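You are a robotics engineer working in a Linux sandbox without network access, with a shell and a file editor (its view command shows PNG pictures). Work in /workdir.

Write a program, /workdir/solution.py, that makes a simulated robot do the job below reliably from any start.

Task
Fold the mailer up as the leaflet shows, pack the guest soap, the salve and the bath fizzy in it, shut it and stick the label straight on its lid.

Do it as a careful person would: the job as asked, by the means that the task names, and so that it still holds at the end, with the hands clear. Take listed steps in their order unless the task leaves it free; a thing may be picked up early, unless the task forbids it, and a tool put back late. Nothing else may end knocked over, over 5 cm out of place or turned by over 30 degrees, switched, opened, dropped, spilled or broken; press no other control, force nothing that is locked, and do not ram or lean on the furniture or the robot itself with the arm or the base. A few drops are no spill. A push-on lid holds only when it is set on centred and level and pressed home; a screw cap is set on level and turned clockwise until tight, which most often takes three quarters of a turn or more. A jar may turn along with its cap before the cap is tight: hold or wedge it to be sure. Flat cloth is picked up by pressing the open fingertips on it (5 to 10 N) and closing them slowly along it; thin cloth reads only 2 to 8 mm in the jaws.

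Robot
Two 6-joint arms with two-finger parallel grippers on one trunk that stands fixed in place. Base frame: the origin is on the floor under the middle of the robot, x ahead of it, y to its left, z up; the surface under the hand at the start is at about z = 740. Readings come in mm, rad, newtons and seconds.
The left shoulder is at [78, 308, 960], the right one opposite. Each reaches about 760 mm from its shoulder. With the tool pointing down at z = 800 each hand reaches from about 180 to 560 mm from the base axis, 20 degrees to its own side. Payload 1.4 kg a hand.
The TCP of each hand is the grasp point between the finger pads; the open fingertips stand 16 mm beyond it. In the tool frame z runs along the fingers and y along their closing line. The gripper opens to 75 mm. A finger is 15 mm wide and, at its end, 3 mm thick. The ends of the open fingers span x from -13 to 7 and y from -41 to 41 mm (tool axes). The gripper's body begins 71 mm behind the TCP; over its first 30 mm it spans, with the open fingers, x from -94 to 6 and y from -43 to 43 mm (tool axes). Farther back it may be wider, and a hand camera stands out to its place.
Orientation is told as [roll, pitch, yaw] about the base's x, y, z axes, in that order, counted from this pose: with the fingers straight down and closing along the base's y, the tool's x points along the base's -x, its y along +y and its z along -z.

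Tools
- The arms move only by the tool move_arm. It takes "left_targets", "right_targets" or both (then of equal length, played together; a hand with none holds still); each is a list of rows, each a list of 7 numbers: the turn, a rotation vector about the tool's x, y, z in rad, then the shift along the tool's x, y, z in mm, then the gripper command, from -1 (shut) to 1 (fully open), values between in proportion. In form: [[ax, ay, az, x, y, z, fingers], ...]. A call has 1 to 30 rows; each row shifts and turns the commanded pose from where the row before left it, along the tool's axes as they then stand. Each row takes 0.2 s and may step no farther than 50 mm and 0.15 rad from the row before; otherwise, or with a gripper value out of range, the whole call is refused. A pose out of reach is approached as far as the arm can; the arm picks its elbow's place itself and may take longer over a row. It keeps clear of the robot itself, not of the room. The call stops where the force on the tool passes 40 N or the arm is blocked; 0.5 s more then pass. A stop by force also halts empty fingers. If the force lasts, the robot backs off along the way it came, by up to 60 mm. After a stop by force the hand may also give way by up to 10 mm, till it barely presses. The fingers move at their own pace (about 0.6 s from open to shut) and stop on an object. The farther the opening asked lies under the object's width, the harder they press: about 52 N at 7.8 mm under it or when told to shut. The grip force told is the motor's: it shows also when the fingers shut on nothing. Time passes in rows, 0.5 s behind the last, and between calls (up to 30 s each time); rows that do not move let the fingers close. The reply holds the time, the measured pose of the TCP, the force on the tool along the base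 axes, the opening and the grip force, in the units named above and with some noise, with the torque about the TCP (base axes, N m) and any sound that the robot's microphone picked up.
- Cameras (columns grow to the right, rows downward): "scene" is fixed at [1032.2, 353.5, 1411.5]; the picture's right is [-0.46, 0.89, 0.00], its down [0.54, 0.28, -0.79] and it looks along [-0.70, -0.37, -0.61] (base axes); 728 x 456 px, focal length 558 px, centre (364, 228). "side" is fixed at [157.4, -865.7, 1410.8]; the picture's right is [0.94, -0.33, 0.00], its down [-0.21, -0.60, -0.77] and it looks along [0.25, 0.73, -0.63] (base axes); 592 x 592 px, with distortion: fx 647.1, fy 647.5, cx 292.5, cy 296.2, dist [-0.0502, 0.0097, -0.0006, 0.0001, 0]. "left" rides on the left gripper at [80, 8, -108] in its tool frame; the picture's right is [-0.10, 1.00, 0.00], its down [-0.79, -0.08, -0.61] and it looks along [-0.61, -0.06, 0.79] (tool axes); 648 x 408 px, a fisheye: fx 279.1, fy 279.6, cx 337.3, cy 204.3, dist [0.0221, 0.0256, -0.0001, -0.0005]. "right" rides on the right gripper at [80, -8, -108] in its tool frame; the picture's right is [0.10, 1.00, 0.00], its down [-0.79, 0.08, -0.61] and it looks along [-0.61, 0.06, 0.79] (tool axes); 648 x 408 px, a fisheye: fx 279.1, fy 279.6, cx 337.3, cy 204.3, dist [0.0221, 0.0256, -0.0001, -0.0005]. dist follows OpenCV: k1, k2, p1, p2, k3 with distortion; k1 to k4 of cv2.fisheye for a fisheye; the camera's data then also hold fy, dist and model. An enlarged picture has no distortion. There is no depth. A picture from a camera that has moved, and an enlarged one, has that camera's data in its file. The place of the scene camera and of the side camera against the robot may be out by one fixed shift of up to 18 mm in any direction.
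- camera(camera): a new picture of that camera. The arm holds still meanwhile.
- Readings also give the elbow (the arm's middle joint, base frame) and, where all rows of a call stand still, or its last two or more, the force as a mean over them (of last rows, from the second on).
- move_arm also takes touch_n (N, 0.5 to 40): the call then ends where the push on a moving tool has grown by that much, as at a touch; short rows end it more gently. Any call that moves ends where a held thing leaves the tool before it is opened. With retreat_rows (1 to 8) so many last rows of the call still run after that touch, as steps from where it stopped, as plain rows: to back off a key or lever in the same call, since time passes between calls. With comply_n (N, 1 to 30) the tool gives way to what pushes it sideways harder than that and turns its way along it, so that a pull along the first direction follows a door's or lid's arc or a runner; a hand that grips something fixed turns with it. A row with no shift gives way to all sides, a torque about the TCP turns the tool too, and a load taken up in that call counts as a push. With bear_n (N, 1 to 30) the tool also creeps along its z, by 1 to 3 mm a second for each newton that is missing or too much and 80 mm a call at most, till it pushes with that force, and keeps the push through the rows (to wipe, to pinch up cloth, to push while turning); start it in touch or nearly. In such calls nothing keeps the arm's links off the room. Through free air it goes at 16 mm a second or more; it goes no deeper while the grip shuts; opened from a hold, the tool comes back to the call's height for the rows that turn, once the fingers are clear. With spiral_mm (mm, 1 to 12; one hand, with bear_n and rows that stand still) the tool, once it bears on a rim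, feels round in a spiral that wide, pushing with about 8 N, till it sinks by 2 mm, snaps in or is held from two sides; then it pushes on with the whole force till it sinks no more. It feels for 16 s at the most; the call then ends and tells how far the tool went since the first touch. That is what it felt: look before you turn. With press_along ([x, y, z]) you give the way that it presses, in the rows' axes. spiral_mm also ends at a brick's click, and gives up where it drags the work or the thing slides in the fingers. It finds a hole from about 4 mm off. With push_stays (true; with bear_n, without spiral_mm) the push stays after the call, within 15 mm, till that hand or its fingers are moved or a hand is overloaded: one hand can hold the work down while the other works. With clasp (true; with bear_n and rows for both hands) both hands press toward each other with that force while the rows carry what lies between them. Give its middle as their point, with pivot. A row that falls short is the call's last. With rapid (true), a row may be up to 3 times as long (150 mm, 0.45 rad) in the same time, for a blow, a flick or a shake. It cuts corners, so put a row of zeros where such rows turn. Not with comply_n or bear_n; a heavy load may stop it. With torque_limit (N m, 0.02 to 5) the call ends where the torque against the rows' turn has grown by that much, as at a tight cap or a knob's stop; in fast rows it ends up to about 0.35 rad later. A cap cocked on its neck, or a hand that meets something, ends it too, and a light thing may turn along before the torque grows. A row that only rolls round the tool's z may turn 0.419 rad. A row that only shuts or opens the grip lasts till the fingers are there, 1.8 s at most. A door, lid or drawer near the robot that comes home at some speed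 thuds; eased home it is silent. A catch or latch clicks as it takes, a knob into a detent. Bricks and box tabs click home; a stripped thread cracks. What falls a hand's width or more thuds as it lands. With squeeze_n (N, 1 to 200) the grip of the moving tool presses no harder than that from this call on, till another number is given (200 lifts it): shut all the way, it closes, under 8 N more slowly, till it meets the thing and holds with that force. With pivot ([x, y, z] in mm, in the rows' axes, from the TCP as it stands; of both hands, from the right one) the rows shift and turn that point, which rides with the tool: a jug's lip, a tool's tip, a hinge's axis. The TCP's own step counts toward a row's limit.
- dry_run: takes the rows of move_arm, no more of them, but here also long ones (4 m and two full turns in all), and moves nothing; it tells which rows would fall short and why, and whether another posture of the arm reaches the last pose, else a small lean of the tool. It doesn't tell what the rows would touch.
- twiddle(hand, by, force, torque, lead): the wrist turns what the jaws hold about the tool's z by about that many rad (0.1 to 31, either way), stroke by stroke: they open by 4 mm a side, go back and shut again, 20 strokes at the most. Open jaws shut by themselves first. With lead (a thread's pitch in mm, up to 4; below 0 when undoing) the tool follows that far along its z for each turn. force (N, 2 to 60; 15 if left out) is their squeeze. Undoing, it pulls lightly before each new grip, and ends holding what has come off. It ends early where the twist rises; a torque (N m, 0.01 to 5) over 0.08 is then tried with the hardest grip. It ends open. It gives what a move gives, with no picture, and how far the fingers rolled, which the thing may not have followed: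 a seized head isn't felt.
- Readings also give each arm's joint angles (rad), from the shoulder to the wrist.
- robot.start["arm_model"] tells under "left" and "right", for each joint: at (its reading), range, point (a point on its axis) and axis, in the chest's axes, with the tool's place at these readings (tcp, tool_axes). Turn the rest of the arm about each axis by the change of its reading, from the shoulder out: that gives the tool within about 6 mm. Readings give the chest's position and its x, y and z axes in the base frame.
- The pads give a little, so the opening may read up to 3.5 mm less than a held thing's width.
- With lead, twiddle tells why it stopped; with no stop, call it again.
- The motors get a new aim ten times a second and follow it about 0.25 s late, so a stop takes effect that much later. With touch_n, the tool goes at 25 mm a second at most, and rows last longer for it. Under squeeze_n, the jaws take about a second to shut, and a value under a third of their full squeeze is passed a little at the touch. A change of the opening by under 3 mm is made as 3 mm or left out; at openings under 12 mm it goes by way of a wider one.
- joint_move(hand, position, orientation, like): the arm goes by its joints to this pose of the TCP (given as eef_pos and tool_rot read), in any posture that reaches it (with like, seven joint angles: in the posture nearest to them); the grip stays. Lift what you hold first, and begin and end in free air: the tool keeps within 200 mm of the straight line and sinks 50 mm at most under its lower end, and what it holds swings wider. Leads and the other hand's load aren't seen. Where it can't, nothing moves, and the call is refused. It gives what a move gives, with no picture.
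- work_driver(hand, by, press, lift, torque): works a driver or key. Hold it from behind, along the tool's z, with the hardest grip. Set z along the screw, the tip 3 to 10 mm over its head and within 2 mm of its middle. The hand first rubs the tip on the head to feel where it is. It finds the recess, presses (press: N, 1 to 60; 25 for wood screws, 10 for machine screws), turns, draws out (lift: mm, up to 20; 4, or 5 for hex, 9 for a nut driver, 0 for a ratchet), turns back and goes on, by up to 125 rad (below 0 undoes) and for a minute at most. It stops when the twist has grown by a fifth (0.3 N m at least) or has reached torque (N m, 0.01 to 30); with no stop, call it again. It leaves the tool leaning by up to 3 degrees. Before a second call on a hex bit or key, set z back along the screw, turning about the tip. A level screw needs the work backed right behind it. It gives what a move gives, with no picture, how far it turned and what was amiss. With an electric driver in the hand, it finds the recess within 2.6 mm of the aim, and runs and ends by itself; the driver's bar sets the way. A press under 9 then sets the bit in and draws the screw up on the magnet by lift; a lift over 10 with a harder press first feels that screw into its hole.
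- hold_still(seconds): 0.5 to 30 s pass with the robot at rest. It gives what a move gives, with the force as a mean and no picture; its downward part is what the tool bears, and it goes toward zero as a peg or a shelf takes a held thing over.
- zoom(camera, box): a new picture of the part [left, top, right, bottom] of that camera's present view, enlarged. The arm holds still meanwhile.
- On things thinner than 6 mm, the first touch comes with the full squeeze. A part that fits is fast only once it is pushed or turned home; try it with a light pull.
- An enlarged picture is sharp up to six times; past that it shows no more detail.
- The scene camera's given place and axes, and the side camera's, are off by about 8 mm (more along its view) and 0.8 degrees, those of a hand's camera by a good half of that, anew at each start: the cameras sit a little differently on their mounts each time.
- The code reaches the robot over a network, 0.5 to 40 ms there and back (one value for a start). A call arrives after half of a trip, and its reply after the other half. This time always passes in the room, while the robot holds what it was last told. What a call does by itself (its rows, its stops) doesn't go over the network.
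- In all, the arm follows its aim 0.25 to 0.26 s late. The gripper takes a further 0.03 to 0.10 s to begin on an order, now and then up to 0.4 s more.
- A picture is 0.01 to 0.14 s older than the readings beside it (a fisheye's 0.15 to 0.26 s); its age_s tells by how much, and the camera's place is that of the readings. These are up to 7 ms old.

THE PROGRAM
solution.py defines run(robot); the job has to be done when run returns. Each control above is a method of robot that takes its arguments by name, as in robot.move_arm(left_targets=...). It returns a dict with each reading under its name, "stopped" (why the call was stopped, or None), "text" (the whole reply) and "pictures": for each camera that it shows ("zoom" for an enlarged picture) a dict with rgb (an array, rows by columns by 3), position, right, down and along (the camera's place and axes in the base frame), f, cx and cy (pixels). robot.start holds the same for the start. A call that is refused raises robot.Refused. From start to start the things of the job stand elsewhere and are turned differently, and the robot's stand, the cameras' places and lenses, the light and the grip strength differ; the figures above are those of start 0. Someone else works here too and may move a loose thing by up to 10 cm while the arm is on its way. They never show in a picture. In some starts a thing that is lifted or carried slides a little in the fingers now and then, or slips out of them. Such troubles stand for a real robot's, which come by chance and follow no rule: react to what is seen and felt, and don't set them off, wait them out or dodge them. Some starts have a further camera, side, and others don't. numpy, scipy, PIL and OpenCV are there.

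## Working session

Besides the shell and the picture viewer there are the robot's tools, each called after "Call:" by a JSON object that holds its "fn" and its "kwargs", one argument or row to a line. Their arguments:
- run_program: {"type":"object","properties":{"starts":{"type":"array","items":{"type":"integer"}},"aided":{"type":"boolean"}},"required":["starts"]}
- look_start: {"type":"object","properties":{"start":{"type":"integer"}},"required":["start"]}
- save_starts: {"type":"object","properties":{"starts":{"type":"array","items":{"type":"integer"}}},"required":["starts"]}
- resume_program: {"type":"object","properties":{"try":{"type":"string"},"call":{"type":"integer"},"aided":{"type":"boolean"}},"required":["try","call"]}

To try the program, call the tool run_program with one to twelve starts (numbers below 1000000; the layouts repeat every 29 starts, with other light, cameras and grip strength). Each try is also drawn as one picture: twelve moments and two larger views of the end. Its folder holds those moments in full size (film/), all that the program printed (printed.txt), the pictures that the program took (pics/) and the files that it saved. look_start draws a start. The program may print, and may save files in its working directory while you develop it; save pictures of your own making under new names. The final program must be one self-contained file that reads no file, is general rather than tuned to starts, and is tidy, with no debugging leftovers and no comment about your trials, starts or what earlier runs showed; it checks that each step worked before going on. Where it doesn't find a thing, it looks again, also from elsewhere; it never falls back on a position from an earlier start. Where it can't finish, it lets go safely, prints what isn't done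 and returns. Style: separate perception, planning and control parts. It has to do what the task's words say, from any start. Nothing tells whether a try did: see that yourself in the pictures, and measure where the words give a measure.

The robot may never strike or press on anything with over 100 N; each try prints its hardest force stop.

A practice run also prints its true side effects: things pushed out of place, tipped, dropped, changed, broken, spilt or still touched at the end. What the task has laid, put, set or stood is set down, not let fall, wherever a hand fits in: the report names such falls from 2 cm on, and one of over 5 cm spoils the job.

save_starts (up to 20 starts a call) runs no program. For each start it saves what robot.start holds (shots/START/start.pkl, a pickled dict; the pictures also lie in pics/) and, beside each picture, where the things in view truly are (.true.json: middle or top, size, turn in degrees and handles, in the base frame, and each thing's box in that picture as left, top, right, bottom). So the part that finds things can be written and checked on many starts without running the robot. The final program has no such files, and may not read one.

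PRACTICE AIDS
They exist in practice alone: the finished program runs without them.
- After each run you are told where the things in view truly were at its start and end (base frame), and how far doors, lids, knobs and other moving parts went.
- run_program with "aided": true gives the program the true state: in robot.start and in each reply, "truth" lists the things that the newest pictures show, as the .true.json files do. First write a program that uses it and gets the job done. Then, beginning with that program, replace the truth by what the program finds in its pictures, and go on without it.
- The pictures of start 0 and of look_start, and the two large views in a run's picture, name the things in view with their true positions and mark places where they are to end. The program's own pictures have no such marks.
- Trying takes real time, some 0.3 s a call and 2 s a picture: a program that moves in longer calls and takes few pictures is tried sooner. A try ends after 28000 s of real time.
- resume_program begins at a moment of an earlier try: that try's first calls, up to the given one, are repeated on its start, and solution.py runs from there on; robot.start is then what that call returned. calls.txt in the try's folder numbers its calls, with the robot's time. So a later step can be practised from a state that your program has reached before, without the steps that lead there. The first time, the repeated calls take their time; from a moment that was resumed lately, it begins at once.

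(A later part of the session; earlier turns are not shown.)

```bash
cd /workdir && cat > tmp/r2.py <<'E'
import pickle,glob,numpy as np,sys
for d in sorted(sum((glob.glob(f'runs/{r}_*') for r in sys.argv[1:]),[])):
    last={}; out=[]
    with open(d+'/views.pkl','rb') as f:
        while True:
            try: x=pickle.load(f)
            except EOFError: break
            for t in x['truth']:
                if t['name'] in('salve','guest soap','bath fizzy','label feeder','gift order tray'):
                    c=np.array(t['centre']); p=last.get(t['name'])
                    if p is not None and 6<np.linalg.norm(c-p[0])<130 and abs(c[2]-p[0][2])<2 and (abs(c[1])>120): out.append(f"{t['name']} {(c-p[0])[:2].round()} #{p[1]}{p[2]}-#{x['n']}{x['tag']}")
                    last[t['name']]=c,x['n'],x['tag']
    if out: print(d[5:],out)
E
python tmp/r2.py 089 091 093 095 100; grep -ah -A1 "set_walls R" runs/09[35]_*/log.txt runs/100*/log.txt | grep -a "held" | sed 's/.*held L([^)]*) F([^)]*) g\([0-9.]*\).*/\1/' | sort -n | uniq -c | tr '\n' ';'; grep -n "ELBOW_ROOM =" src/*; cat src/40_plan.py | sed -n 1,81p
```

```text
089_start10 ['guest soap [-1. 10.] #139raise_walls-#153set_walls', 'salve [-1.  7.] #139raise_walls-#153set_walls', 'bath fizzy [2. 6.] #139raise_walls-#153set_walls', 'gift order tray [0. 8.] #94place_blank-#304pick']
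089_start19 ['guest soap [0. 9.] #156raise_walls-#170set_walls', 'salve [0. 7.] #156raise_walls-#170set_walls', 'bath fizzy [3. 6.] #156raise_walls-#170set_walls', 'gift order tray [1. 8.] #94place_blank-#321pick']
091_start19 ['guest soap [-1.  9.] #162raise_walls-#176set_walls', 'salve [-1.  6.] #162raise_walls-#176set_walls', 'gift order tray [0. 7.] #98place_blank-#333pick', 'guest soap [ 1. -6.] #333pick-#344search']
091_start40 ['salve [-12. -61.] #339pick-#349search']
091_start44 ['guest soap [-5. 11.] #200take_front_wall-#209fold_ears', 'salve [-14.  14.] #200take_front_wall-#209fold_ears', 'bath fizzy [-18.   7.] #200take_front_wall-#209fold_ears', 'gift order tray [-10.  18.] #95place_blank-#352pick']
093_start19 ['guest soap [-3. 12.] #157raise_walls-#173set_walls', 'salve [-3.  8.] #157raise_walls-#173set_walls', 'bath fizzy [2. 7.] #157raise_walls-#173set_walls', 'gift order tray [-1. 13.] #98place_blank-#329pick']
093_start31 ['salve [ 16. -16.] #412pick-#423search', 'bath fizzy [37. 76.] #484hold_side-#492move_box']
095_start48 ['guest soap [2. 8.] #158raise_walls-#174set_walls', 'salve [1. 6.] #158raise_walls-#174set_walls', 'bath fizzy [3. 7.] #158raise_walls-#174set_walls', 'guest soap [-3. 11.] #184take_front_wall-#193fold_ears', 'salve [-3.  7.] #184take_front_wall-#193fold_ears', 'bath fizzy [2. 6.] #184take_front_wall-#193fold_ears', 'gift order tray [ 0. 16.] #98place_blank-#329pick']
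095_start60 ['bath fizzy [0. 7.] #182raise_walls-#198set_walls', 'bath fizzy [38. 79.] #454hold_side-#462move_box', 'bath fizzy [-10.  -1.] #552start_lid-#558press_lid_home']
100_start65 ['salve [-26. -22.] #345pick-#358set_down']
100_start69 ['salve [-29. -24.] #350pick-#362search', 'bath fizzy [-9.  0.] #373pick-#385search', 'salve [ 59. -45.] #394search-#397pick']
100_start73 ['guest soap [3. 9.] #182raise_walls-#198set_walls', 'salve [0. 9.] #182raise_walls-#198set_walls', 'bath fizzy [-2.  7.] #182raise_walls-#198set_walls', 'guest soap [-5. 11.] #208take_front_wall-#217fold_ears', 'salve [-13.  15.] #208take_front_wall-#217fold_ears', 'bath fizzy [-18.   7.] #208take_front_wall-#217fold_ears', 'gift order tray [-11.  24.] #95place_blank-#368pick']
      4 2.1;      8 2.2;      7 2.3;      9 2.4;      7 2.5;      1 2.6;      2 2.8;      2 2.9;      1 4.4;      1 4.5;      2 5.0;      2 5.1;      2 5.3;      2 5.5;      1 6.0;      2 6.2;      1 6.3;      1 6.4;      1 6.8;      3 6.9;      1 7.0;      1 7.3;      4 7.6;      1 8.0;      1 8.2;      1 8.3;src/40_plan.py:10:ELBOW_ROOM = 25.0   # what an arm keeps free around it on its way
# ======================================================================================
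# Planning
# ======================================================================================

OVERFOLD = 142.0    # card that is held this far over springs back to nearly square
HELD_BACK_WALL = 86.5   # any lower and its ears are too high for the side walls, higher and its flaps are in their way
SETTING_TIME = 5.0  # s for which a crease is held bent
DRAG_EXCESS = 1.15  # fingertips creep on the card that they drag
THRUST = 12.0       # N against a cut edge, so that friction can lift it
ELBOW_ROOM = 25.0   # what an arm keeps free around it on its way
FORK = 40.0         # opening of a hand that has one finger under a panel and one over it


def sprung_back(degrees):
    """Where a crease comes to rest after it was held at this angle."""
    return 0.61 * degrees - 3.5


def grip(position, heading=-90.0, lean=(0.0, 0.0)):
    """A fingertip pose.

    With the fingers straight down, `heading` is the direction (degrees from X) in which the
    camera stands out; the hand is then leant over its tips by `lean` degrees towards X and Y.
    """
    upright = np.array([[cosd(heading), sind(heading), 0], [sind(heading), -cosd(heading), 0],
                        [0, 0, -1]]).T
    return pose(position, rotation(np.radians([-lean[1], lean[0], 0])) @ upright)


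def rest_pose(hand):
    return grip((290, -SIDE[hand] * 310, TABLE_Z + 220), 180)


def survey_poses(hand, blank):
    """Varied poses from which a hand's camera sees most of the flat blank."""
    side = SIDE[hand]
    x, y, _ = apply(blank, (0, 30, 0))
    frame = on_table(np.clip(x, 320, 420), y, -90)
    wishes = [(0, 30, 150, 0, (0, 0)), (60, 20, 105, 0, (40, 0)), (90, -10, 105, 60, (35, -10)),
              (0, -10, 115, 110, (10, 10)), (-40, 10, 105, 50, (-15, 0)), (0, 40, 110, 10, (0, -25)),
              (90, 30, 105, -50, (15, -10)), (60, 0, 110, -30, (20, 20)), (-30, 10, 105, 20, (30, 10))]
    poses = []
    for aside, ahead, up, turn, lean in wishes:
        for back in range(0, 200, 20):
            wish = frame @ grip((side * (aside + back), ahead - 0.6 * back, up), -90 + side * turn,
                                (side * lean[0], lean[1]))
            if joint_margin(hand, wish) > 0.2:
                poses.append(wish)
                break
    return poses


def facing_pose(room, frame, obstacles):
    """A pose from which the left hand's camera looks at the upper face of something in the other hand."""
    def option(bearing, elevation, distance):
        aside = np.array([cosd(bearing), sind(bearing)])
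        camera = frame[:3, 3] + distance * np.r_[cosd(elevation) * aside, sind(elevation)]
        tip = grip(camera, bearing, (79 - elevation) * aside) @ pose(-CAMERA_FROM_TIP)
        return min(room.space("left", tip, obstacles), 28) - bearing / 5 + elevation / 5 - distance / 20, tip

    return max(itertools.starmap(option, itertools.product(range(50, 121, 10), (45, 52, 60), (195, 215, 235))),
               key=lambda choice: choice[0])[1]


def viewing_pose(room, hand, point, obstacles, height=150):
    """A pose, about this far over the table, from which a hand's camera looks down on a point."""
    def merit(choice):
        back, turn, pitch = choice
        tip = tip_for(*choice)
        off_axis = np.degrees(np.arccos(unit(apply(inverse(tip), point) - CAMERA_FROM_TIP) @ (-0.3, 0, 0.95)))
        return 3 * min(room.space(hand, tip, obstacles), 25) - back / 10 - abs(turn) / 10 - max(off_axis - 8, 0)

    def tip_for(back, turn, pitch):
        heading = homeward + turn
        direction = np.array([cosd(heading), sind(heading)])
        return grip((*point[:2] + back * direction, TABLE_Z + height), heading, pitch * direction)

    homeward = np.degrees(np.arctan2(*(SHOULDER * (1, SIDE[hand], 1) - point)[1::-1]))
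    return tip_for(*max(itertools.product(range(-40, 241, 40), (0, -45, 45, -90, 90), range(-20, 31, 10)), key=merit))
```

```bash
cd /workdir && cat > tmp/w4.py <<'E'
from vw import *
for r,s in ((100,72),(100,73),(100,63),(100,64),(100,70),(95,58),(93,38),(93,44)):
  for hand,name in (('right','fold_right_side'),('left','pack')):
    try: j=ck(f'runs/{r:03d}_start{s}/ck_{name}.pkl')
    except FileNotFoundError: continue
    lid=mailer_balls(j.box,j.angles|{'back':88}); lid=lid[lid[:,2]>TABLE_Z+70]; o=OTHER[hand]
    other=j.room.in_the_way(o,j.box@for_hand(o,[holding_ears() if o=='left' else holding_side()])[0].pose,5)
    out=[]
    for Y,head,lean in ((-10,-50,7),(-22,-50,7),(-22,-50,14),(-22,-70,12),(-22,-90,8),(-22,-50,20)):
        t=j.box@for_hand(hand,[Waypoint((93,Y,61),head,(1,-lean))])[0].pose; B=arm_balls(hand,joint_angles(hand,t),0.)
        out.append(f'{gap_between(B,lid):.0f}/{gap_between(B,other):.0f}/{j.room.margin(hand,t):.0f}')
    t=j.box@for_hand(hand,[holding_side()])[0].pose; B=arm_balls(hand,joint_angles(hand,t),0.)
    print(s,hand,place_of(j.box),out,f'hold {gap_between(B,lid):.0f}/{gap_between(B,other):.0f}')
E
./py tmp/w4.py
```

```text
72 right [ 389.9 -103.5  -98.9] ['-12/28/104', '-5/22/106', '7/16/91', '1/34/84', '-6/54/91', '19/15/77'] hold 16/35
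73 right [351.9 -99.2 -87.4] ['-12/24/109', '-5/21/104', '7/17/86', '1/38/74', '-5/60/77', '19/16/71'] hold 13/38
73 left [ 356.1 -147.3  -91.6] ['-12/20/59', '-5/16/64', '7/15/80', '1/30/76', '-2/48/73', '19/18/72'] hold 21/40
63 right [374.8 -67.3 -94.5] ['-12/28/103', '-5/22/105', '7/17/89', '1/34/80', '-6/54/86', '19/17/74'] hold 17/35
63 left [364.7 -74.  -90.1] ['-12/16/81', '-5/11/83', '7/8/91', '1/24/80', '-2/43/84', '19/10/76'] hold 21/32
64 right [368.6 -40.6 -95.5] ['-12/24/101', '-5/18/99', '7/14/82', '1/31/73', '-4/50/79', '19/15/67'] hold 17/33
64 left [365.2 -18.8 -88.4] ['-12/16/92', '-5/10/94', '7/6/87', '1/23/77', '-3/43/82', '19/6/73'] hold 21/29
70 right [380.7  10.7 -86.9] ['-12/24/90', '-5/19/93', '7/15/111', '1/31/99', '-5/50/97', '19/16/98'] hold 17/32
70 left [483.5  35.6 -85.6] ['-12/30/73', '-5/24/76', '7/19/98', '1/37/92', '-6/57/81', '19/18/115'] hold 15/43
58 right [ 356.  -101.1  -88.7] ['-12/25/109', '-5/22/104', '7/19/86', '1/39/75', '-5/61/79', '19/18/72'] hold 13/38
58 left [ 386.9 -163.3  -83.6] ['-12/27/33', '-5/24/39', '7/25/54', '1/38/57', '-2/55/59', '19/29/67'] hold 21/51
38 right [369.2 -44.3 -93.3] ['-12/26/101', '-5/20/103', '7/15/87', '1/32/77', '-5/52/83', '19/15/72'] hold 17/33
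38 left [371.9 -51.3 -94. ] ['-12/19/84', '-5/13/87', '7/8/104', '1/25/94', '-4/45/92', '19/8/92'] hold 20/31
44 right [ 357.4 -146.1  -92.3] ['-12/26/103', '-6/22/97', '7/19/79', '1/39/70', '-4/62/75', '19/19/65'] hold 12/43
44 left [ 354.2 -150.4  -91.6] ['-12/20/58', '-5/16/63', '7/15/79', '1/30/74', '-2/48/72', '19/19/71'] hold 21/41
```

```bash
cd /workdir && cat > tmp/e.py <<'E'
from rep import *
rep('src/45_folds.py','''    touch = Waypoint((93, -10, 61), -50, (1, -7))
''','''    touch = Waypoint((93, -18, 62), -70, (1, -19))
''','''def leave_flap(hold):
''','''def retake_flap(wall, flap, slant):
    around = holding_flap(wall, flap, slant, 30)
    return [around.but(back=55), around, around.but(opening=0.0)]


def leave_flap(hold):
''')
cut('src/60_job.py','    def raise_walls(self):','    def take_front_wall(self):','''    def heave_back_wall(self):
        """The back wall is bent up by the lid's flap; returns the holds that let it rest and that lean it back."""
        goal = self.better_place("walls", "ears")
        flat, bent, slack, leant = plan_heave(self.room, "right", self.box, self.box if goal is None else goal)
        heave = swing_lid(flat, bent)
        self.take_flap(flat)
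        with self.pinned("left", [(10, -20)], heave, {"back": bent[0]}):
            self.go("right", heave)
            self.rig.wait(SETTING_TIME)
            self.go("right", swing_lid(bent, slack, effort=0), 80)
        self.angles |= {"back": slack[0], "right flap": slack[1]}
        self.rest("left")
        self.carry("right", goal, 0)
        return np.array([slack, leant])

    def catch_wall(self, slack, leant):
        """Leant back by its lid, the mailer lifts its front wall into the left hand; returns whether that holds it."""
        catch = catch_front_wall()
        self.approach("left", catch[0])
        self.go("right", [holding_flap(*leant).but((0, 0, 10))])
        self.angles |= {"pitch": 13, "roll": -2, "back": leant[0] + 13, "right flap": leant[1]}
        self.observe("left", "pitch", "roll", "back")
        self.angles |= {"pitch": 0, "roll": 0, "front": 25, "back": leant[0] + 15, "right flap": 24}
        self.go("left", catch[:3])
        self.go_both({"left": catch[3:] + [anchor_front_wall(62)], "right": [holding_flap(*slack).but((0, 6, 0))]})
        return self.holds("left", 5, 4)

    def set_walls(self):
        """Each hand in turn bends its wall past square, while the other one holds the mailer down."""
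        start, bent, slack = plan_second_heave(self.room, "right", self.box)
        self.go("right", [self.last["right"].but(opening=14), holding_flap(*start, 14)] + 2 * [holding_flap(*start)])
        if not self.holds("right"):
            return False
        self.go("right", swing_lid(start, bent))
        self.rig.wait(SETTING_TIME)
        self.go("right", swing_lid(bent, slack, effort=0), 80)
        self.rig.wait(5 * SETTING_TIME)
        self.go("right", leave_flap(slack), 80)
        self.go("left", [anchor_front_wall(104)])
        self.rig.wait(SETTING_TIME)
        self.go("left", [anchor_front_wall(62)])
        self.angles |= {"back": 58, "front": 56, "right flap": 6}
        return True

    def raise_walls(self):
        holds = self.heave_back_wall()
        for attempt in attempts("the front and back walls don't stay up"):
            if attempt:
                self.do("right", retake_flap(self.angles["back"], self.angles["right flap"], holds[0, 2]))
                holds[:, 0] += self.angles["back"] - 15 - holds[1, 0]
                self.carry("right", self.better_place("walls", "ears"), 0)
            if not (self.catch_wall(*holds) and self.set_walls()):
                self.let_go("right", FORK, 50, 0)
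            self.leave_front_wall()
            self.observe("left", "front", "back")
            if min(self.angles["front"], self.angles["back"]) > 42:
                break

''')
rep('src/60_job.py','''Job.raise_walls, Job.set_walls,
                           Job.fold_right_ears, Job.fold_left_ears,''','''Job.raise_walls, Job.fold_right_ears,
                           Job.fold_left_ears,''',
'''            if self.holds(hand, DOUBLE_WALL, 3):
                break
        self.angles |= {f"{hand} {part}": 90''','''            if self.holds(hand, DOUBLE_WALL - 1.3 + attempt, 2 + attempt):
                break
        self.angles |= {f"{hand} {part}": 90''',
'''        for _ in attempts(f"the {hand} wall's tabs don't click home", 5):
            if self.rig.clicked:
                break
            if self.stays_up(hand):
                self.latch_side(hand)
            else:
                self.roll_side(hand, roll_wing_again())
                self.seat_side(hand)
''','''        for attempt in attempts(f"the {hand} wall's tabs don't click home", 7):
            if self.rig.clicked:
                break
            if not self.stays_up(hand):
                self.roll_side(hand, roll_wing_again())
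            elif attempt % 2:
                self.hold_side(hand)
            else:
                self.latch_side(hand)
                continue
            self.seat_side(hand)
''','''[(0, 0, -4, 30)]''','''[(0, 0, -4, 1.3 * GOODS[name][0])]''')
cut('src/42_room.py','        first, last = (joint_angles(hand, within_reach','            count, lack','''        def corners():
            """Ways round the straight one, then ways by the arm's place of rest; each with its drawback."""
            detours = np.random.default_rng(0).normal(size=(150, 6)) * np.linspace(0, 160, 150)[:, None] / JOINT_LEVER
            yield from ((0.0, first + np.outer((0.2, 0.8), last - first) + detour) for detour in detours)
            yield from ((40.0, [joint_angles(hand, rest_pose(hand)) + detour]) for detour in detours[::3])

        first, last = (joint_angles(hand, within_reach(hand, tip)) for tip in (start, goal))
        at_first, at_last = clearance(first), clearance(last)
        best, least = None, np.inf
        for lack, via in corners():
            way = steps(first, *np.clip(via, JOINT_LOW + 0.1, JOINT_HIGH - 0.05), last)
''')
rep('src/42_room.py','            count, lack = np.arange(len(way)), 0.0\n','            count = np.arange(len(way))\n')
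E
PYTHONPATH=. python tmp/e.py; ./py tmp/r1.py | tail -n +2 | awk 'NR%2'; cat >> exp/dev.py <<'E'
_route=Room.route
def route(room,hand,start,goal,opening,obstacles,care=1):
    t=time.process_time(); R=_route(room,hand,start,goal,opening,obstacles,care); t=time.process_time()-t
    B=[arm_balls(hand,joint_angles(hand,p),opening,load=room.loads[hand]) for p in [start]+R]; c=[min(room.free(hand,b),gap_between(b,obstacles)) for b in B]
    if min(c)<min(c[0]-4,c[-1]-4,16): say('    route',where(),hand,len(R),fmt([c[0],min(c),c[-1]]),f'{t:.1f}s')
    return R
Room.route=route
E
echo "def run(robot): steps(begin(robot),'fold_left_side')" > exp/e60.py; python build.py exp/e60.py runs/100_start72/ck_fold_right_side.pkl
```

```text
[-359.4  308.5   98.4] [ -5.  72.  25.  47.  70. -26.] 228
[-330.7  273.4  133.7] [ -2.  62.  35.  51.  71. -21.] 234
[-296.9  213.4  177. ] [  1.  49.  48.  57.  73. -14.] 190
[-270.3  140.7  213.5] [ 4. 36. 61. 62. 75. -8.] 138
[-252.7   58.8  240.9] [ 7. 22. 74. 68. 77. -1.] 121
[-245.1  -28.3  257.4] [11.  9. 87. 74. 78.  5.] 152
[-247.5 -116.5  261.9] [ 14.  -4. 101.  79.  80.  11.] 211
[-247.7 -160.6  249.5] [ 19. -11. 109.  80.  84.  18.] 224
[-199.9  -86.8  213. ] [ 28.   2. 104.  66.  93.  26.] 137
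[-129.4  -30.1  168.7] [ 38.  16.  99.  52. 102.  34.] 53
[-44.5   1.3 118.1] [ 47.  29.  94.  38. 111.  42.] 18
resume at call 256
```

Call:
{"fn": "resume_program", "kwargs": {
  "try": "100_start72",
  "call": 256,
  "aided": true
}}

```text
start 72: the program ran to its end; ended at 461 s after 43 calls; force stops 0; side effects: wj mailer right side is still touched; wj mailer right inner is still touched; picture: runs/101_start72/film.png
truly, at the start (base frame, mm): mailer middle [417.0, -109.0, 741.0], turned -101.0 degrees; guest soap middle [441.0, 313.0, 757.0], turned 26.0 degrees; mailer inside top [421.0, -110.0, 743.0], turned -101.0 degrees; salve middle [438.0, 236.0, 756.0], turned 18.0 degrees; bath fizzy middle [517.0, 218.0, 756.0], turned -157.0 degrees; label middle [548.0, -496.0, 815.0], turned -74.0 degrees; gift order tray middle [462.0, 262.0, 747.0], turned 23.0 degrees; mailer left inner wall middle [453.0, 79.0, 741.0], turned to 0.0 degrees (shut 90.0, open 0.0); mailer left front ear middle [357.0, 24.0, 741.0], turned to -0.0 degrees (shut 90.0, open 0.0); mailer left wall top middle [447.0, 48.0, 741.0], turned to 0.0 degrees (shut 90.0, open 0.0); mailer left outer wall middle [441.0, 16.0, 741.0], turned to -0.0 degrees (shut 90.0, open 0.0); mailer right inner wall middle [381.0, -298.0, 741.0], turned to 0.0 degrees (shut 90.0, open 0.0); mailer right wall top middle [387.0, -266.0, 741.0], turned to 0.0 degrees (shut 90.0, open 0.0); mailer left back ear middle [522.0, -8.0, 741.0], turned to 0.0 degrees (shut 90.0, open 0.0); mailer right front ear middle [312.0, -211.0, 741.0], turned to -0.0 degrees (shut 90.0, open 0.0); mailer right outer wall middle [393.0, -235.0, 741.0], turned to -0.0 degrees (shut 90.0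, open 0.0)
truly, at the end (base frame, mm): mailer middle [386.0, -108.0, 742.0], turned -100.0 degrees; guest soap middle [441.0, 314.0, 757.0], turned 26.0 degrees; mailer inside top [390.0, -109.0, 744.0], turned -100.0 degrees; salve middle [438.0, 237.0, 756.0], turned 18.0 degrees; bath fizzy middle [517.0, 219.0, 756.0], turned -157.0 degrees; label middle [548.0, -496.0, 815.0], turned -74.0 degrees; mailer right front ear middle [338.0, -196.0, 770.0], turned to 89.5 degrees (shut 90.0, open 0.0); mailer right inner wall middle [370.0, -199.0, 773.0], turned to 99.1 degrees (shut 90.0, open 0.0); mailer right outer wall middle [369.0, -205.0, 771.0], turned to 89.6 degrees (shut 90.0, open 0.0); mailer right wall top middle [369.0, -202.0, 801.0], turned to 81.3 degrees (shut 90.0, open 0.0); mailer right back ear middle [402.0, -208.0, 771.0], turned to 89.5 degrees (shut 90.0, open 0.0); mailer left lid wing middle [467.0, -13.0, 856.0], turned to 0.1 degrees (shut 90.0, open 0.0); mailer left front ear middle [372.0, -7.0, 770.0], turned to 85.7 degrees (shut 90.0, open 0.0); mailer left back ear middle [438.0, -14.0, 771.0], turned to 73.9 degrees (shut 90.0, open 0.0); mailer front wall middle [330.0, -98.0, 771.0], turned to 88.9 degrees (shut 90.0, open 0.0); mailer left outer wall middle [409.0, 17.0, 742.0], turned to 0.9 degrees (shut 90.0, open 0.0)
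truly, parts that move: mailer left inner wall turns from 90 (shut) to 0 (open) degrees: 0 at the start, 0 to 0.1 on the way, 0.1 at the end; mailer left front ear turns from 90 (shut) to 0 (open) degrees: -0 at the start, -0 to 147.1 on the way, 85.7 at the end; mailer left wall top turns from 90 (shut) to 0 (open) degrees: 0 at the start, -0.1 to 0.2 on the way, 0.2 at the end; mailer left outer wall turns from 90 (shut) to 0 (open) degrees: -0 at the start, -0 to 8.7 on the way, 0.9 at the end; mailer right inner wall turns from 90 (shut) to 0 (open) degrees: 0 at the start, -0.9 to 109.3 on the way, 99.1 at the end; mailer right wall top turns from 90 (shut) to 0 (open) degrees: 0 at the start, -1.5 to 99.2 on the way, 81.3 at the end; mailer left back ear turns from 90 (shut) to 0 (open) degrees: 0 at the start, -1 to 127.6 on the way, 73.9 at the end; mailer right front ear turns from 90 (shut) to 0 (open) degrees: -0 at the start, -0 to 155.2 on the way, 89.5 at the end
```

```bash
cd /workdir && ./lg.sh 101 72 | grep -av 'left the tool' | tail -n +10; echo "def run(robot): steps(begin(robot),'fold_right_ears')" > exp/e61.py; python build.py exp/e61.py runs/100_start66/ck_raise_walls.pkl
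```

```text
#277 roll_side R(80,-18,35) F(1,-3,3) g33.4 | rt=99 ri=35 | off -2,2,1
#278 roll_side R(82,-19,24) F(-1,-1,5) g28.9 | ri=52 | off -3,2,1
#279 roll_side R(86,-19,25) F(0,1,1) g19.6 | ri=74 rt=89 | off -4,1,1
#280 roll_side R(88,-19,25) F(-2,4,0) g16.9 | ri=84 rt=83 | off -4,0,1
#281 roll_side R(92,-21,25) F(0,0,0) g10.4 | ri=107 rt=70 | off -3,1,0
#282 roll_side R(93,-21,25) F(-1,1,0) g9.6 
#284 seat_side R(93,-22,24) F(3,-4,7) g9.7 | ri=109 
#285 seat_side R(94,-22,22) F(1,-2,14) g9.7 
#286 seat_side R(94,-23,19) F(1,-2,14) g9.8 
#287 seat_side R(94,-25,17) F(0,1,16) g9.1 | ri=101 rt=80 
   !![288] heard: click, click
#288 seat_side R(95,-26,15) F(0,0,20) g9.2 
#289 let_go R(95,-29,94) F(1,0,-3) g44.9 | ri=98 
#295   observe hold_side right 388,-103,-100 moved -2,-1,0   
#296 hold_side R(95,-22,25) F(0,-1,2) g8.7 | rt=81 
#298 let_go L(-94,4,87) F(-1,-1,-4) g45.0 | lfe=86 lbe=74 
===== fold_left_side call 299
FINISHED
resume at call 130
```

Call:
{"fn": "resume_program", "kwargs": {
  "try": "100_start66",
  "call": 130,
  "aided": true
}}

```text
start 66: the program ran to its end; ended at 242 s after 53 calls; force stops 1, the hardest at 64 N; side effects: wj label feed is still touched; picture: runs/102_start66/film.png
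truly, at the start (base frame, mm): mailer middle [267.0, -109.0, 741.0], turned -61.0 degrees; guest soap middle [313.0, 368.0, 757.0], turned 83.0 degrees; mailer inside top [270.0, -107.0, 743.0], turned -61.0 degrees; salve middle [376.0, 323.0, 756.0], turned 75.0 degrees; bath fizzy middle [434.0, 380.0, 756.0], turned -100.0 degrees; label middle [429.0, -409.0, 815.0], turned -63.0 degrees; gift order tray middle [367.0, 358.0, 747.0], turned 80.0 degrees; mailer front wall middle [192.0, -150.0, 741.0], turned to 0.0 degrees (shut 90.0, open 0.0); mailer back wall middle [342.0, -68.0, 741.0], turned to -0.0 degrees (shut 90.0, open 0.0); mailer left outer wall middle [206.0, 2.0, 741.0], turned to -0.0 degrees (shut 90.0, open 0.0); mailer left lid wing middle [364.0, 67.0, 741.0], turned to 0.0 degrees (shut 90.0, open 0.0); mailer left front ear middle [136.0, -45.0, 741.0], turned to -0.0 degrees (shut 90.0, open 0.0); mailer left back ear middle [283.0, 36.0, 741.0], turned to 0.0 degrees (shut 90.0, open 0.0); mailer left wall top middle [190.0, 31.0, 741.0], turned to 0.0 degrees (shut 90.0, open 0.0); mailer right outer wall middle [328.0, -221.0, 741.0], turned to -0.0 degrees (shut 90.0, open 0.0); mailer left inner wall middle [175.0, 59.0, 741.0], turned to 0.0 degrees (shut 90.0, open 0.0)
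truly, at the end (base frame, mm): mailer middle [389.0, -27.0, 741.0], turned -77.0 degrees; guest soap middle [313.0, 368.0, 757.0], turned 83.0 degrees; mailer inside top [393.0, -26.0, 743.0], turned -77.0 degrees; salve middle [376.0, 323.0, 756.0], turned 75.0 degrees; bath fizzy middle [434.0, 380.0, 756.0], turned -100.0 degrees; label middle [429.0, -409.0, 815.0], turned -63.0 degrees; mailer right lid wing middle [556.0, -99.0, 811.0], turned to 21.7 degrees (shut 90.0, open 0.0); mailer left front ear middle [281.0, 72.0, 746.0], turned to 0.5 degrees (shut 90.0, open 0.0); mailer right back ear middle [492.0, -127.0, 757.0], turned to 1.1 degrees (shut 90.0, open 0.0); mailer front wall middle [306.0, -46.0, 746.0], turned to 9.6 degrees (shut 90.0, open 0.0); leaflet middle [670.0, -70.0, 873.0], turned -82.0 degrees; mailer right inner wall middle [430.0, -214.0, 743.0], turned to 0.5 degrees (shut 90.0, open 0.0); mailer right wall top middle [423.0, -183.0, 742.0], turned to 0.3 degrees (shut 90.0, open 0.0); mailer right outer wall middle [416.0, -152.0, 742.0], turned to 0.7 degrees (shut 90.0, open 0.0); mailer left outer wall middle [361.0, 97.0, 742.0], turned to 0.1 degrees (shut 90.0, open 0.0); mailer left wall top middle [354.0, 129.0, 742.0], turned to 0.8 degrees (shut 90.0, open 0.0)
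truly, parts that move: mailer front wall turns from 90 (shut) to 0 (open) degrees: 0 at the start, 0 to 26.2 on the way, 9.6 at the end; mailer back wall turns from 90 (shut) to 0 (open) degrees: -0 at the start, -0 to 69.8 on the way, 32.9 at the end; mailer left outer wall turns from 90 (shut) to 0 (open) degrees: -0 at the start, -0 to 5.7 on the way, 0.1 at the end; mailer left lid wing turns from 90 (shut) to 0 (open) degrees: 0 at the start, 0 to 0.1 on the way, 0.1 at the end; mailer left front ear turns from 90 (shut) to 0 (open) degrees: -0 at the start, -0 to 0.6 on the way, 0.5 at the end; mailer left back ear turns from 90 (shut) to 0 (open) degrees: 0 at the start, 0 to 0 on the way, 0 at the end; mailer left wall top turns from 90 (shut) to 0 (open) degrees: 0 at the start, -0.1 to 2.3 on the way, 0.8 at the end; mailer right outer wall turns from 90 (shut) to 0 (open) degrees: -0 at the start, -0.2 to 0.7 on the way, 0.7 at the end
```

```bash
cd /workdir && ./lg.sh 102 66 | grep -av 'left the tool' | tail -n +12
```

```text
#155 catch_wall R(98,163,65) F(0,-12,3) g2.1 | rf=52 lid=-2 tuck=8 back=33 | off 6,-4,4 z30 tilt13
#160   observe catch_wall left 363,-54,-85 moved 0,-8,6 pitch=11(13) roll=8 back=32(33) ERR -6.5,-3.4,1.5 trim -4,-1,-5
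#161 catch_wall L(-68,-82,21) F(-4,-2,2) g43.9 | lid=-4 back=25 | off 5,4,-2 z17 tilt7
#162 catch_wall L(-73,-80,34) F(5,-2,-2) g7.3 R(105,146,90) F(2,5,0) g2.0 | rf=22 front=26 lid=6 lo=2 tuck=1 back=43 | off -4,11,-3 z8 tilt5
    plan_second_heave ((56, 24, 42), (116, -7, 42), (84, -13, 42))
#164 set_walls R(105,119,102) F(1,7,0) g0.0 | front=24 lo=6 lt=2 back=33 | off -12,24,4 z24 tilt10
#166 let_go R(142,182,131) F(0,8,-1) g40.0 | li=2 | off -12,25,4 z24 tilt10
#167 leave_front_wall L(-74,-99,71) F(4,2,-2) g44.5 | front=10 lo=0 | off -19,27,7
#172   observe raise_walls left 387,-31,-78 moved -21,26,7 front=9(10) back=33(33)  trim 2,1,3
   !![179] stopped in row 2 (right hand): the force on the tool passed its limit at 64 N (the readings are from after the stop); 
FAILED raise_walls an arm was held up (stopped in row 2 (right hand): the force on the tool passed its limit at 64 N (the readings are from after the 
#179 at L(-67,-116,74) F(1,0,-1) g44.5 R(164,140,80) F(-2,4,13) g30.0 | off 2,1,0
```

```bash
cd /workdir && cat > tmp/e.py <<'E'
from rep import *
rep('src/45_folds.py','''    around = holding_flap(wall, flap, slant, 30)
    return [around.but(back=55), around, around.but(opening=0.0)]
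''','''    """The hand comes steeply, so that it keeps off what stands beside the mailer."""
    pinch = holding_flap(wall, 55, slant)
    around = pinch.but((holding_flap(wall, flap, slant).pose - pinch.pose)[:3, 3], opening=52)
    return [around.but(back=50), around, pinch]
''')
rep('src/60_job.py','''        holds = self.heave_back_wall()
''','''        holds, place = self.heave_back_wall(), self.box
''','''                self.carry("right", self.better_place("walls", "ears"), 0)
            if not''','''                self.carry("right", place, 0)
            if not''','''                self.let_go("right", FORK, 50, 0)
            self.leave_front_wall()''','''                self.let_go("right", FORK, 40, 0)
            self.leave_front_wall()''','''                holds[:, 0] +=''','''                require(self.holds("right"), "the lid's flap was missed")
                holds[:, 0] +=''')
E
PYTHONPATH=. python tmp/e.py; python build.py exp/e61.py runs/100_start66/ck_raise_walls.pkl
```

```text
resume at call 130
```

Call:
{"fn": "resume_program", "kwargs": {
  "try": "100_start66",
  "call": 130,
  "aided": true
}}

```text
start 66: the program ran to its end; ended at 301 s after 108 calls; force stops 0; side effects: none; picture: runs/103_start66/film.png
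truly, at the start (base frame, mm): mailer middle [267.0, -109.0, 741.0], turned -61.0 degrees; guest soap middle [313.0, 368.0, 757.0], turned 83.0 degrees; mailer inside top [270.0, -107.0, 743.0], turned -61.0 degrees; salve middle [376.0, 323.0, 756.0], turned 75.0 degrees; bath fizzy middle [434.0, 380.0, 756.0], turned -100.0 degrees; label middle [429.0, -409.0, 815.0], turned -63.0 degrees; gift order tray middle [367.0, 358.0, 747.0], turned 80.0 degrees; mailer front wall middle [192.0, -150.0, 741.0], turned to 0.0 degrees (shut 90.0, open 0.0); mailer back wall middle [342.0, -68.0, 741.0], turned to -0.0 degrees (shut 90.0, open 0.0); mailer left outer wall middle [206.0, 2.0, 741.0], turned to -0.0 degrees (shut 90.0, open 0.0); mailer left lid wing middle [364.0, 67.0, 741.0], turned to 0.0 degrees (shut 90.0, open 0.0); mailer left front ear middle [136.0, -45.0, 741.0], turned to -0.0 degrees (shut 90.0, open 0.0); mailer left back ear middle [283.0, 36.0, 741.0], turned to 0.0 degrees (shut 90.0, open 0.0); mailer left wall top middle [190.0, 31.0, 741.0], turned to 0.0 degrees (shut 90.0, open 0.0); mailer right outer wall middle [328.0, -221.0, 741.0], turned to -0.0 degrees (shut 90.0, open 0.0); mailer left inner wall middle [175.0, 59.0, 741.0], turned to 0.0 degrees (shut 90.0, open 0.0)
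truly, at the end (base frame, mm): mailer middle [375.0, -39.0, 742.0], turned -79.0 degrees; guest soap middle [313.0, 368.0, 757.0], turned 83.0 degrees; mailer inside top [379.0, -38.0, 743.0], turned -79.0 degrees; salve middle [376.0, 323.0, 756.0], turned 75.0 degrees; bath fizzy middle [434.0, 380.0, 756.0], turned -100.0 degrees; label middle [429.0, -409.0, 815.0], turned -63.0 degrees; mailer left front ear middle [274.0, 64.0, 757.0], turned to 0.3 degrees (shut 90.0, open 0.0); mailer right lid wing middle [541.0, -114.0, 810.0], turned to 24.7 degrees (shut 90.0, open 0.0); mailer front wall middle [296.0, -54.0, 757.0], turned to 32.8 degrees (shut 90.0, open 0.0); mailer right back ear middle [476.0, -141.0, 757.0], turned to 0.9 degrees (shut 90.0, open 0.0); mailer left outer wall middle [351.0, 86.0, 742.0], turned to 0.8 degrees (shut 90.0, open 0.0); mailer left wall top middle [344.0, 118.0, 742.0], turned to 1.2 degrees (shut 90.0, open 0.0); leaflet middle [682.0, -68.0, 873.0], turned -83.0 degrees; mailer left inner wall middle [338.0, 149.0, 744.0], turned to 0.7 degrees (shut 90.0, open 0.0); mailer lid middle [524.0, -9.0, 802.0], turned to -0.2 degrees (shut 90.0, open 0.0); mailer right inner wall middle [412.0, -227.0, 742.0], turned to 0.5 degrees (shut 90.0, open 0.0)
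truly, parts that move: mailer front wall turns from 90 (shut) to 0 (open) degrees: 0 at the start, 0 to 62.1 on the way, 32.8 at the end; mailer back wall turns from 90 (shut) to 0 (open) degrees: -0 at the start, -0 to 70.1 on the way, 34.2 at the end; mailer left outer wall turns from 90 (shut) to 0 (open) degrees: -0 at the start, -0 to 5.1 on the way, 0.8 at the end; mailer left lid wing turns from 90 (shut) to 0 (open) degrees: 0 at the start, 0 to 0.1 on the way, 0.1 at the end; mailer left front ear turns from 90 (shut) to 0 (open) degrees: -0 at the start, -0 to 0.8 on the way, 0.3 at the end; mailer left back ear turns from 90 (shut) to 0 (open) degrees: 0 at the start, 0 to 1.1 on the way, 1.1 at the end; mailer left wall top turns from 90 (shut) to 0 (open) degrees: 0 at the start, -0.1 to 1.4 on the way, 1.2 at the end; mailer right outer wall turns from 90 (shut) to 0 (open) degrees: -0 at the start, -0.3 to 0.7 on the way, 0.4 at the end
```

```bash
cd /workdir && ./lg.sh 103 66 | grep -av 'left the tool' | tail -n +15; ./lg.sh 100 64 raise_walls fold_right_ears | tail -n +11 | head -8
```

```text
#162 catch_wall L(-70,-79,35) F(3,1,1) g7.2 R(105,145,90) F(1,7,1) g2.0 | rf=23 front=38 lid=5 lo=2 tuck=1 back=41 | off -2,8,-1 z5 tilt2
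    plan_second_heave ((56, 24, 42), (116, -7, 42), (84, -13, 42))
#164 set_walls R(105,123,104) F(-1,-10,0) g0.0 | front=40 lo=5 | off -13,20,7 z15 tilt7
#166 let_go R(132,172,128) F(1,7,0) g40.0 | off -13,20,7 z15 tilt7
#167 leave_front_wall L(-75,-99,71) F(3,1,-2) g43.6 | front=20 lo=0 | off -16,25,7
#172   observe raise_walls left 384,-35,-77 moved -18,24,7 front=20(20) back=33(33) ERR -2.3,-0.6,-0.1 trim 2,1,4
#179 raise_walls R(97,146,80) F(3,11,0) g2.1 | rf=55 back=32 | off -1,-3,1 z5 tilt5
#181 carry R(97,146,80) F(3,8,0) g2.1 | off -1,-3,1 z5 tilt5
#182 carry R(94,146,80) F(-1,5,0) g2.1 | lid=3 | off -7,-4,1 z3 tilt3
#184 catch_wall R(99,165,64) F(-1,-11,2) g2.1 | rf=51 lid=-1 tuck=7 | off 2,-3,4 z27 tilt14
#189   observe catch_wall left 364,-52,-85 moved -3,-8,6 pitch=12(13) roll=6 back=31(32) ERR -4.8,-4.0,1.4 trim -1,-1,-3
#190 catch_wall L(-70,-80,21) F(-2,-1,2) g43.3 | front=18 lid=-4 back=22 | off 4,3,-1 z12 tilt5
#191 catch_wall L(-67,-75,39) F(4,0,4) g4.9 R(104,146,89) F(-1,2,0) g2.1 | rf=26 front=51 lid=3 tuck=1 back=40 | off -4,7,1
    plan_second_heave ((56, 24, 42), (116, -7, 42), (84, -13, 42))
#193 set_walls R(104,119,104) F(0,-10,0) g0.0 | front=54 lo=2 | off -13,17,8 z5 tilt3
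#195 let_go R(129,161,128) F(3,12,1) g40.0 | off -14,18,8 z5 tilt2
#196 leave_front_wall L(-76,-99,71) F(3,1,-3) g43.8 | front=29 lo=1 | off -16,23,8
#201   observe raise_walls left 384,-32,-77 moved -19,22,8 front=29(29) back=33(33) ERR -2.4,-0.5,0.0 trim 1,1,3
#208 raise_walls R(99,146,78) F(0,-1,0) g2.1 | rf=56 lid=2 back=32 | off 4,-6,2 z3 tilt2
#210 carry R(99,146,78) F(1,2,0) g2.1 | off 4,-6,2 z3 tilt2
#211 carry R(96,145,79) F(0,6,-1) g2.0 | off 0,-8,2 z2 tilt2
#213 catch_wall R(100,164,63) F(-1,-12,2) g2.1 | rf=51 lid=-2 tuck=5 | off 7,-6,4 z29 tilt14
#218   observe catch_wall left 361,-56,-85 moved 1,-11,6 pitch=13(13) roll=6 back=30(32) ERR -6.2,-4.1,1.7 trim -2,-1,-5
   !![219] left hand out of reach, approached as far as the arm can: row 8 (row 8: the arm would meet the robot's body; short by 4.0 mm and 0.0 rad)
   !![221] left hand out of reach, approached as far as the arm can: row 3 (row 3: the arm would meet the robot's body; short by 4.0 mm and 0.0 rad)
#223 catch_wall L(-68,-80,22) F(-4,-2,2) g44.9 | front=26 lid=-5 back=23 | off 6,3,-2 z13 tilt4
#224 catch_wall L(-67,-73,39) F(6,1,3) g3.1 R(104,143,89) F(3,6,0) g2.0 | rf=24 front=62 lid=6 tuck=1 back=35 | off 0,-2,1 z4 tilt2
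    plan_second_heave ((56, 24, 42), (116, -7, 42), (84, -13, 42))
#226 set_walls R(104,119,103) F(1,5,1) g0.0 | lo=2 lid=0 | off -6,6,5 z8 tilt4
#228 let_go R(130,170,129) F(-2,-11,-1) g40.0 | off -6,7,5 z8 tilt4
#229 leave_front_wall L(-76,-97,71) F(2,1,-3) g43.9 | front=33 lo=1 | off -10,15,5
#234   observe raise_walls left 374,-43,-79 moved -12,14,6 front=33(33) back=32(32) ERR -2.3,-0.2,0.4 trim 2,1,4
FAILED raise_walls the front and back walls don't stay up
#234 at L(-73,-104,75) F(2,2,-2) g43.9 R(156,141,129) F(-1,-8,-1) g40.0 | off 2,0,0
#152 carry R(106,136,88) F(-3,-4,2) g2.0 
#153 carry R(104,134,92) F(0,-4,2) g2.0 | back=41 | off -4,-1,0 z3 tilt2
#155 raise_walls R(96,162,69) F(1,-11,3) g2.1 | rf=59 lid=-2 tuck=10 back=34 | off 1,-3,4 z34 tilt14
#160   observe raise_walls left 364,-53,-90 moved 0,-8,6 pitch=13(14) roll=8 back=34(34) ERR -1.7,-5.0,1.7 trim 0,0,-6
#161 raise_walls L(-69,-80,22) F(-4,-3,2) g43.7 | lid=-4 back=28 | off 1,4,-2 z23 tilt8
#162 raise_walls L(-73,-75,38) F(3,1,-1) g2.9 R(104,140,89) F(2,4,-1) g2.0 | rf=24 front=55 lid=5 tuck=1 back=42 | off -7,1,-1 z7 tilt5
===== set_walls call 164
    plan_second_heave ((56, 24, 38), (116, -7, 38), (80, -13, 38))
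```

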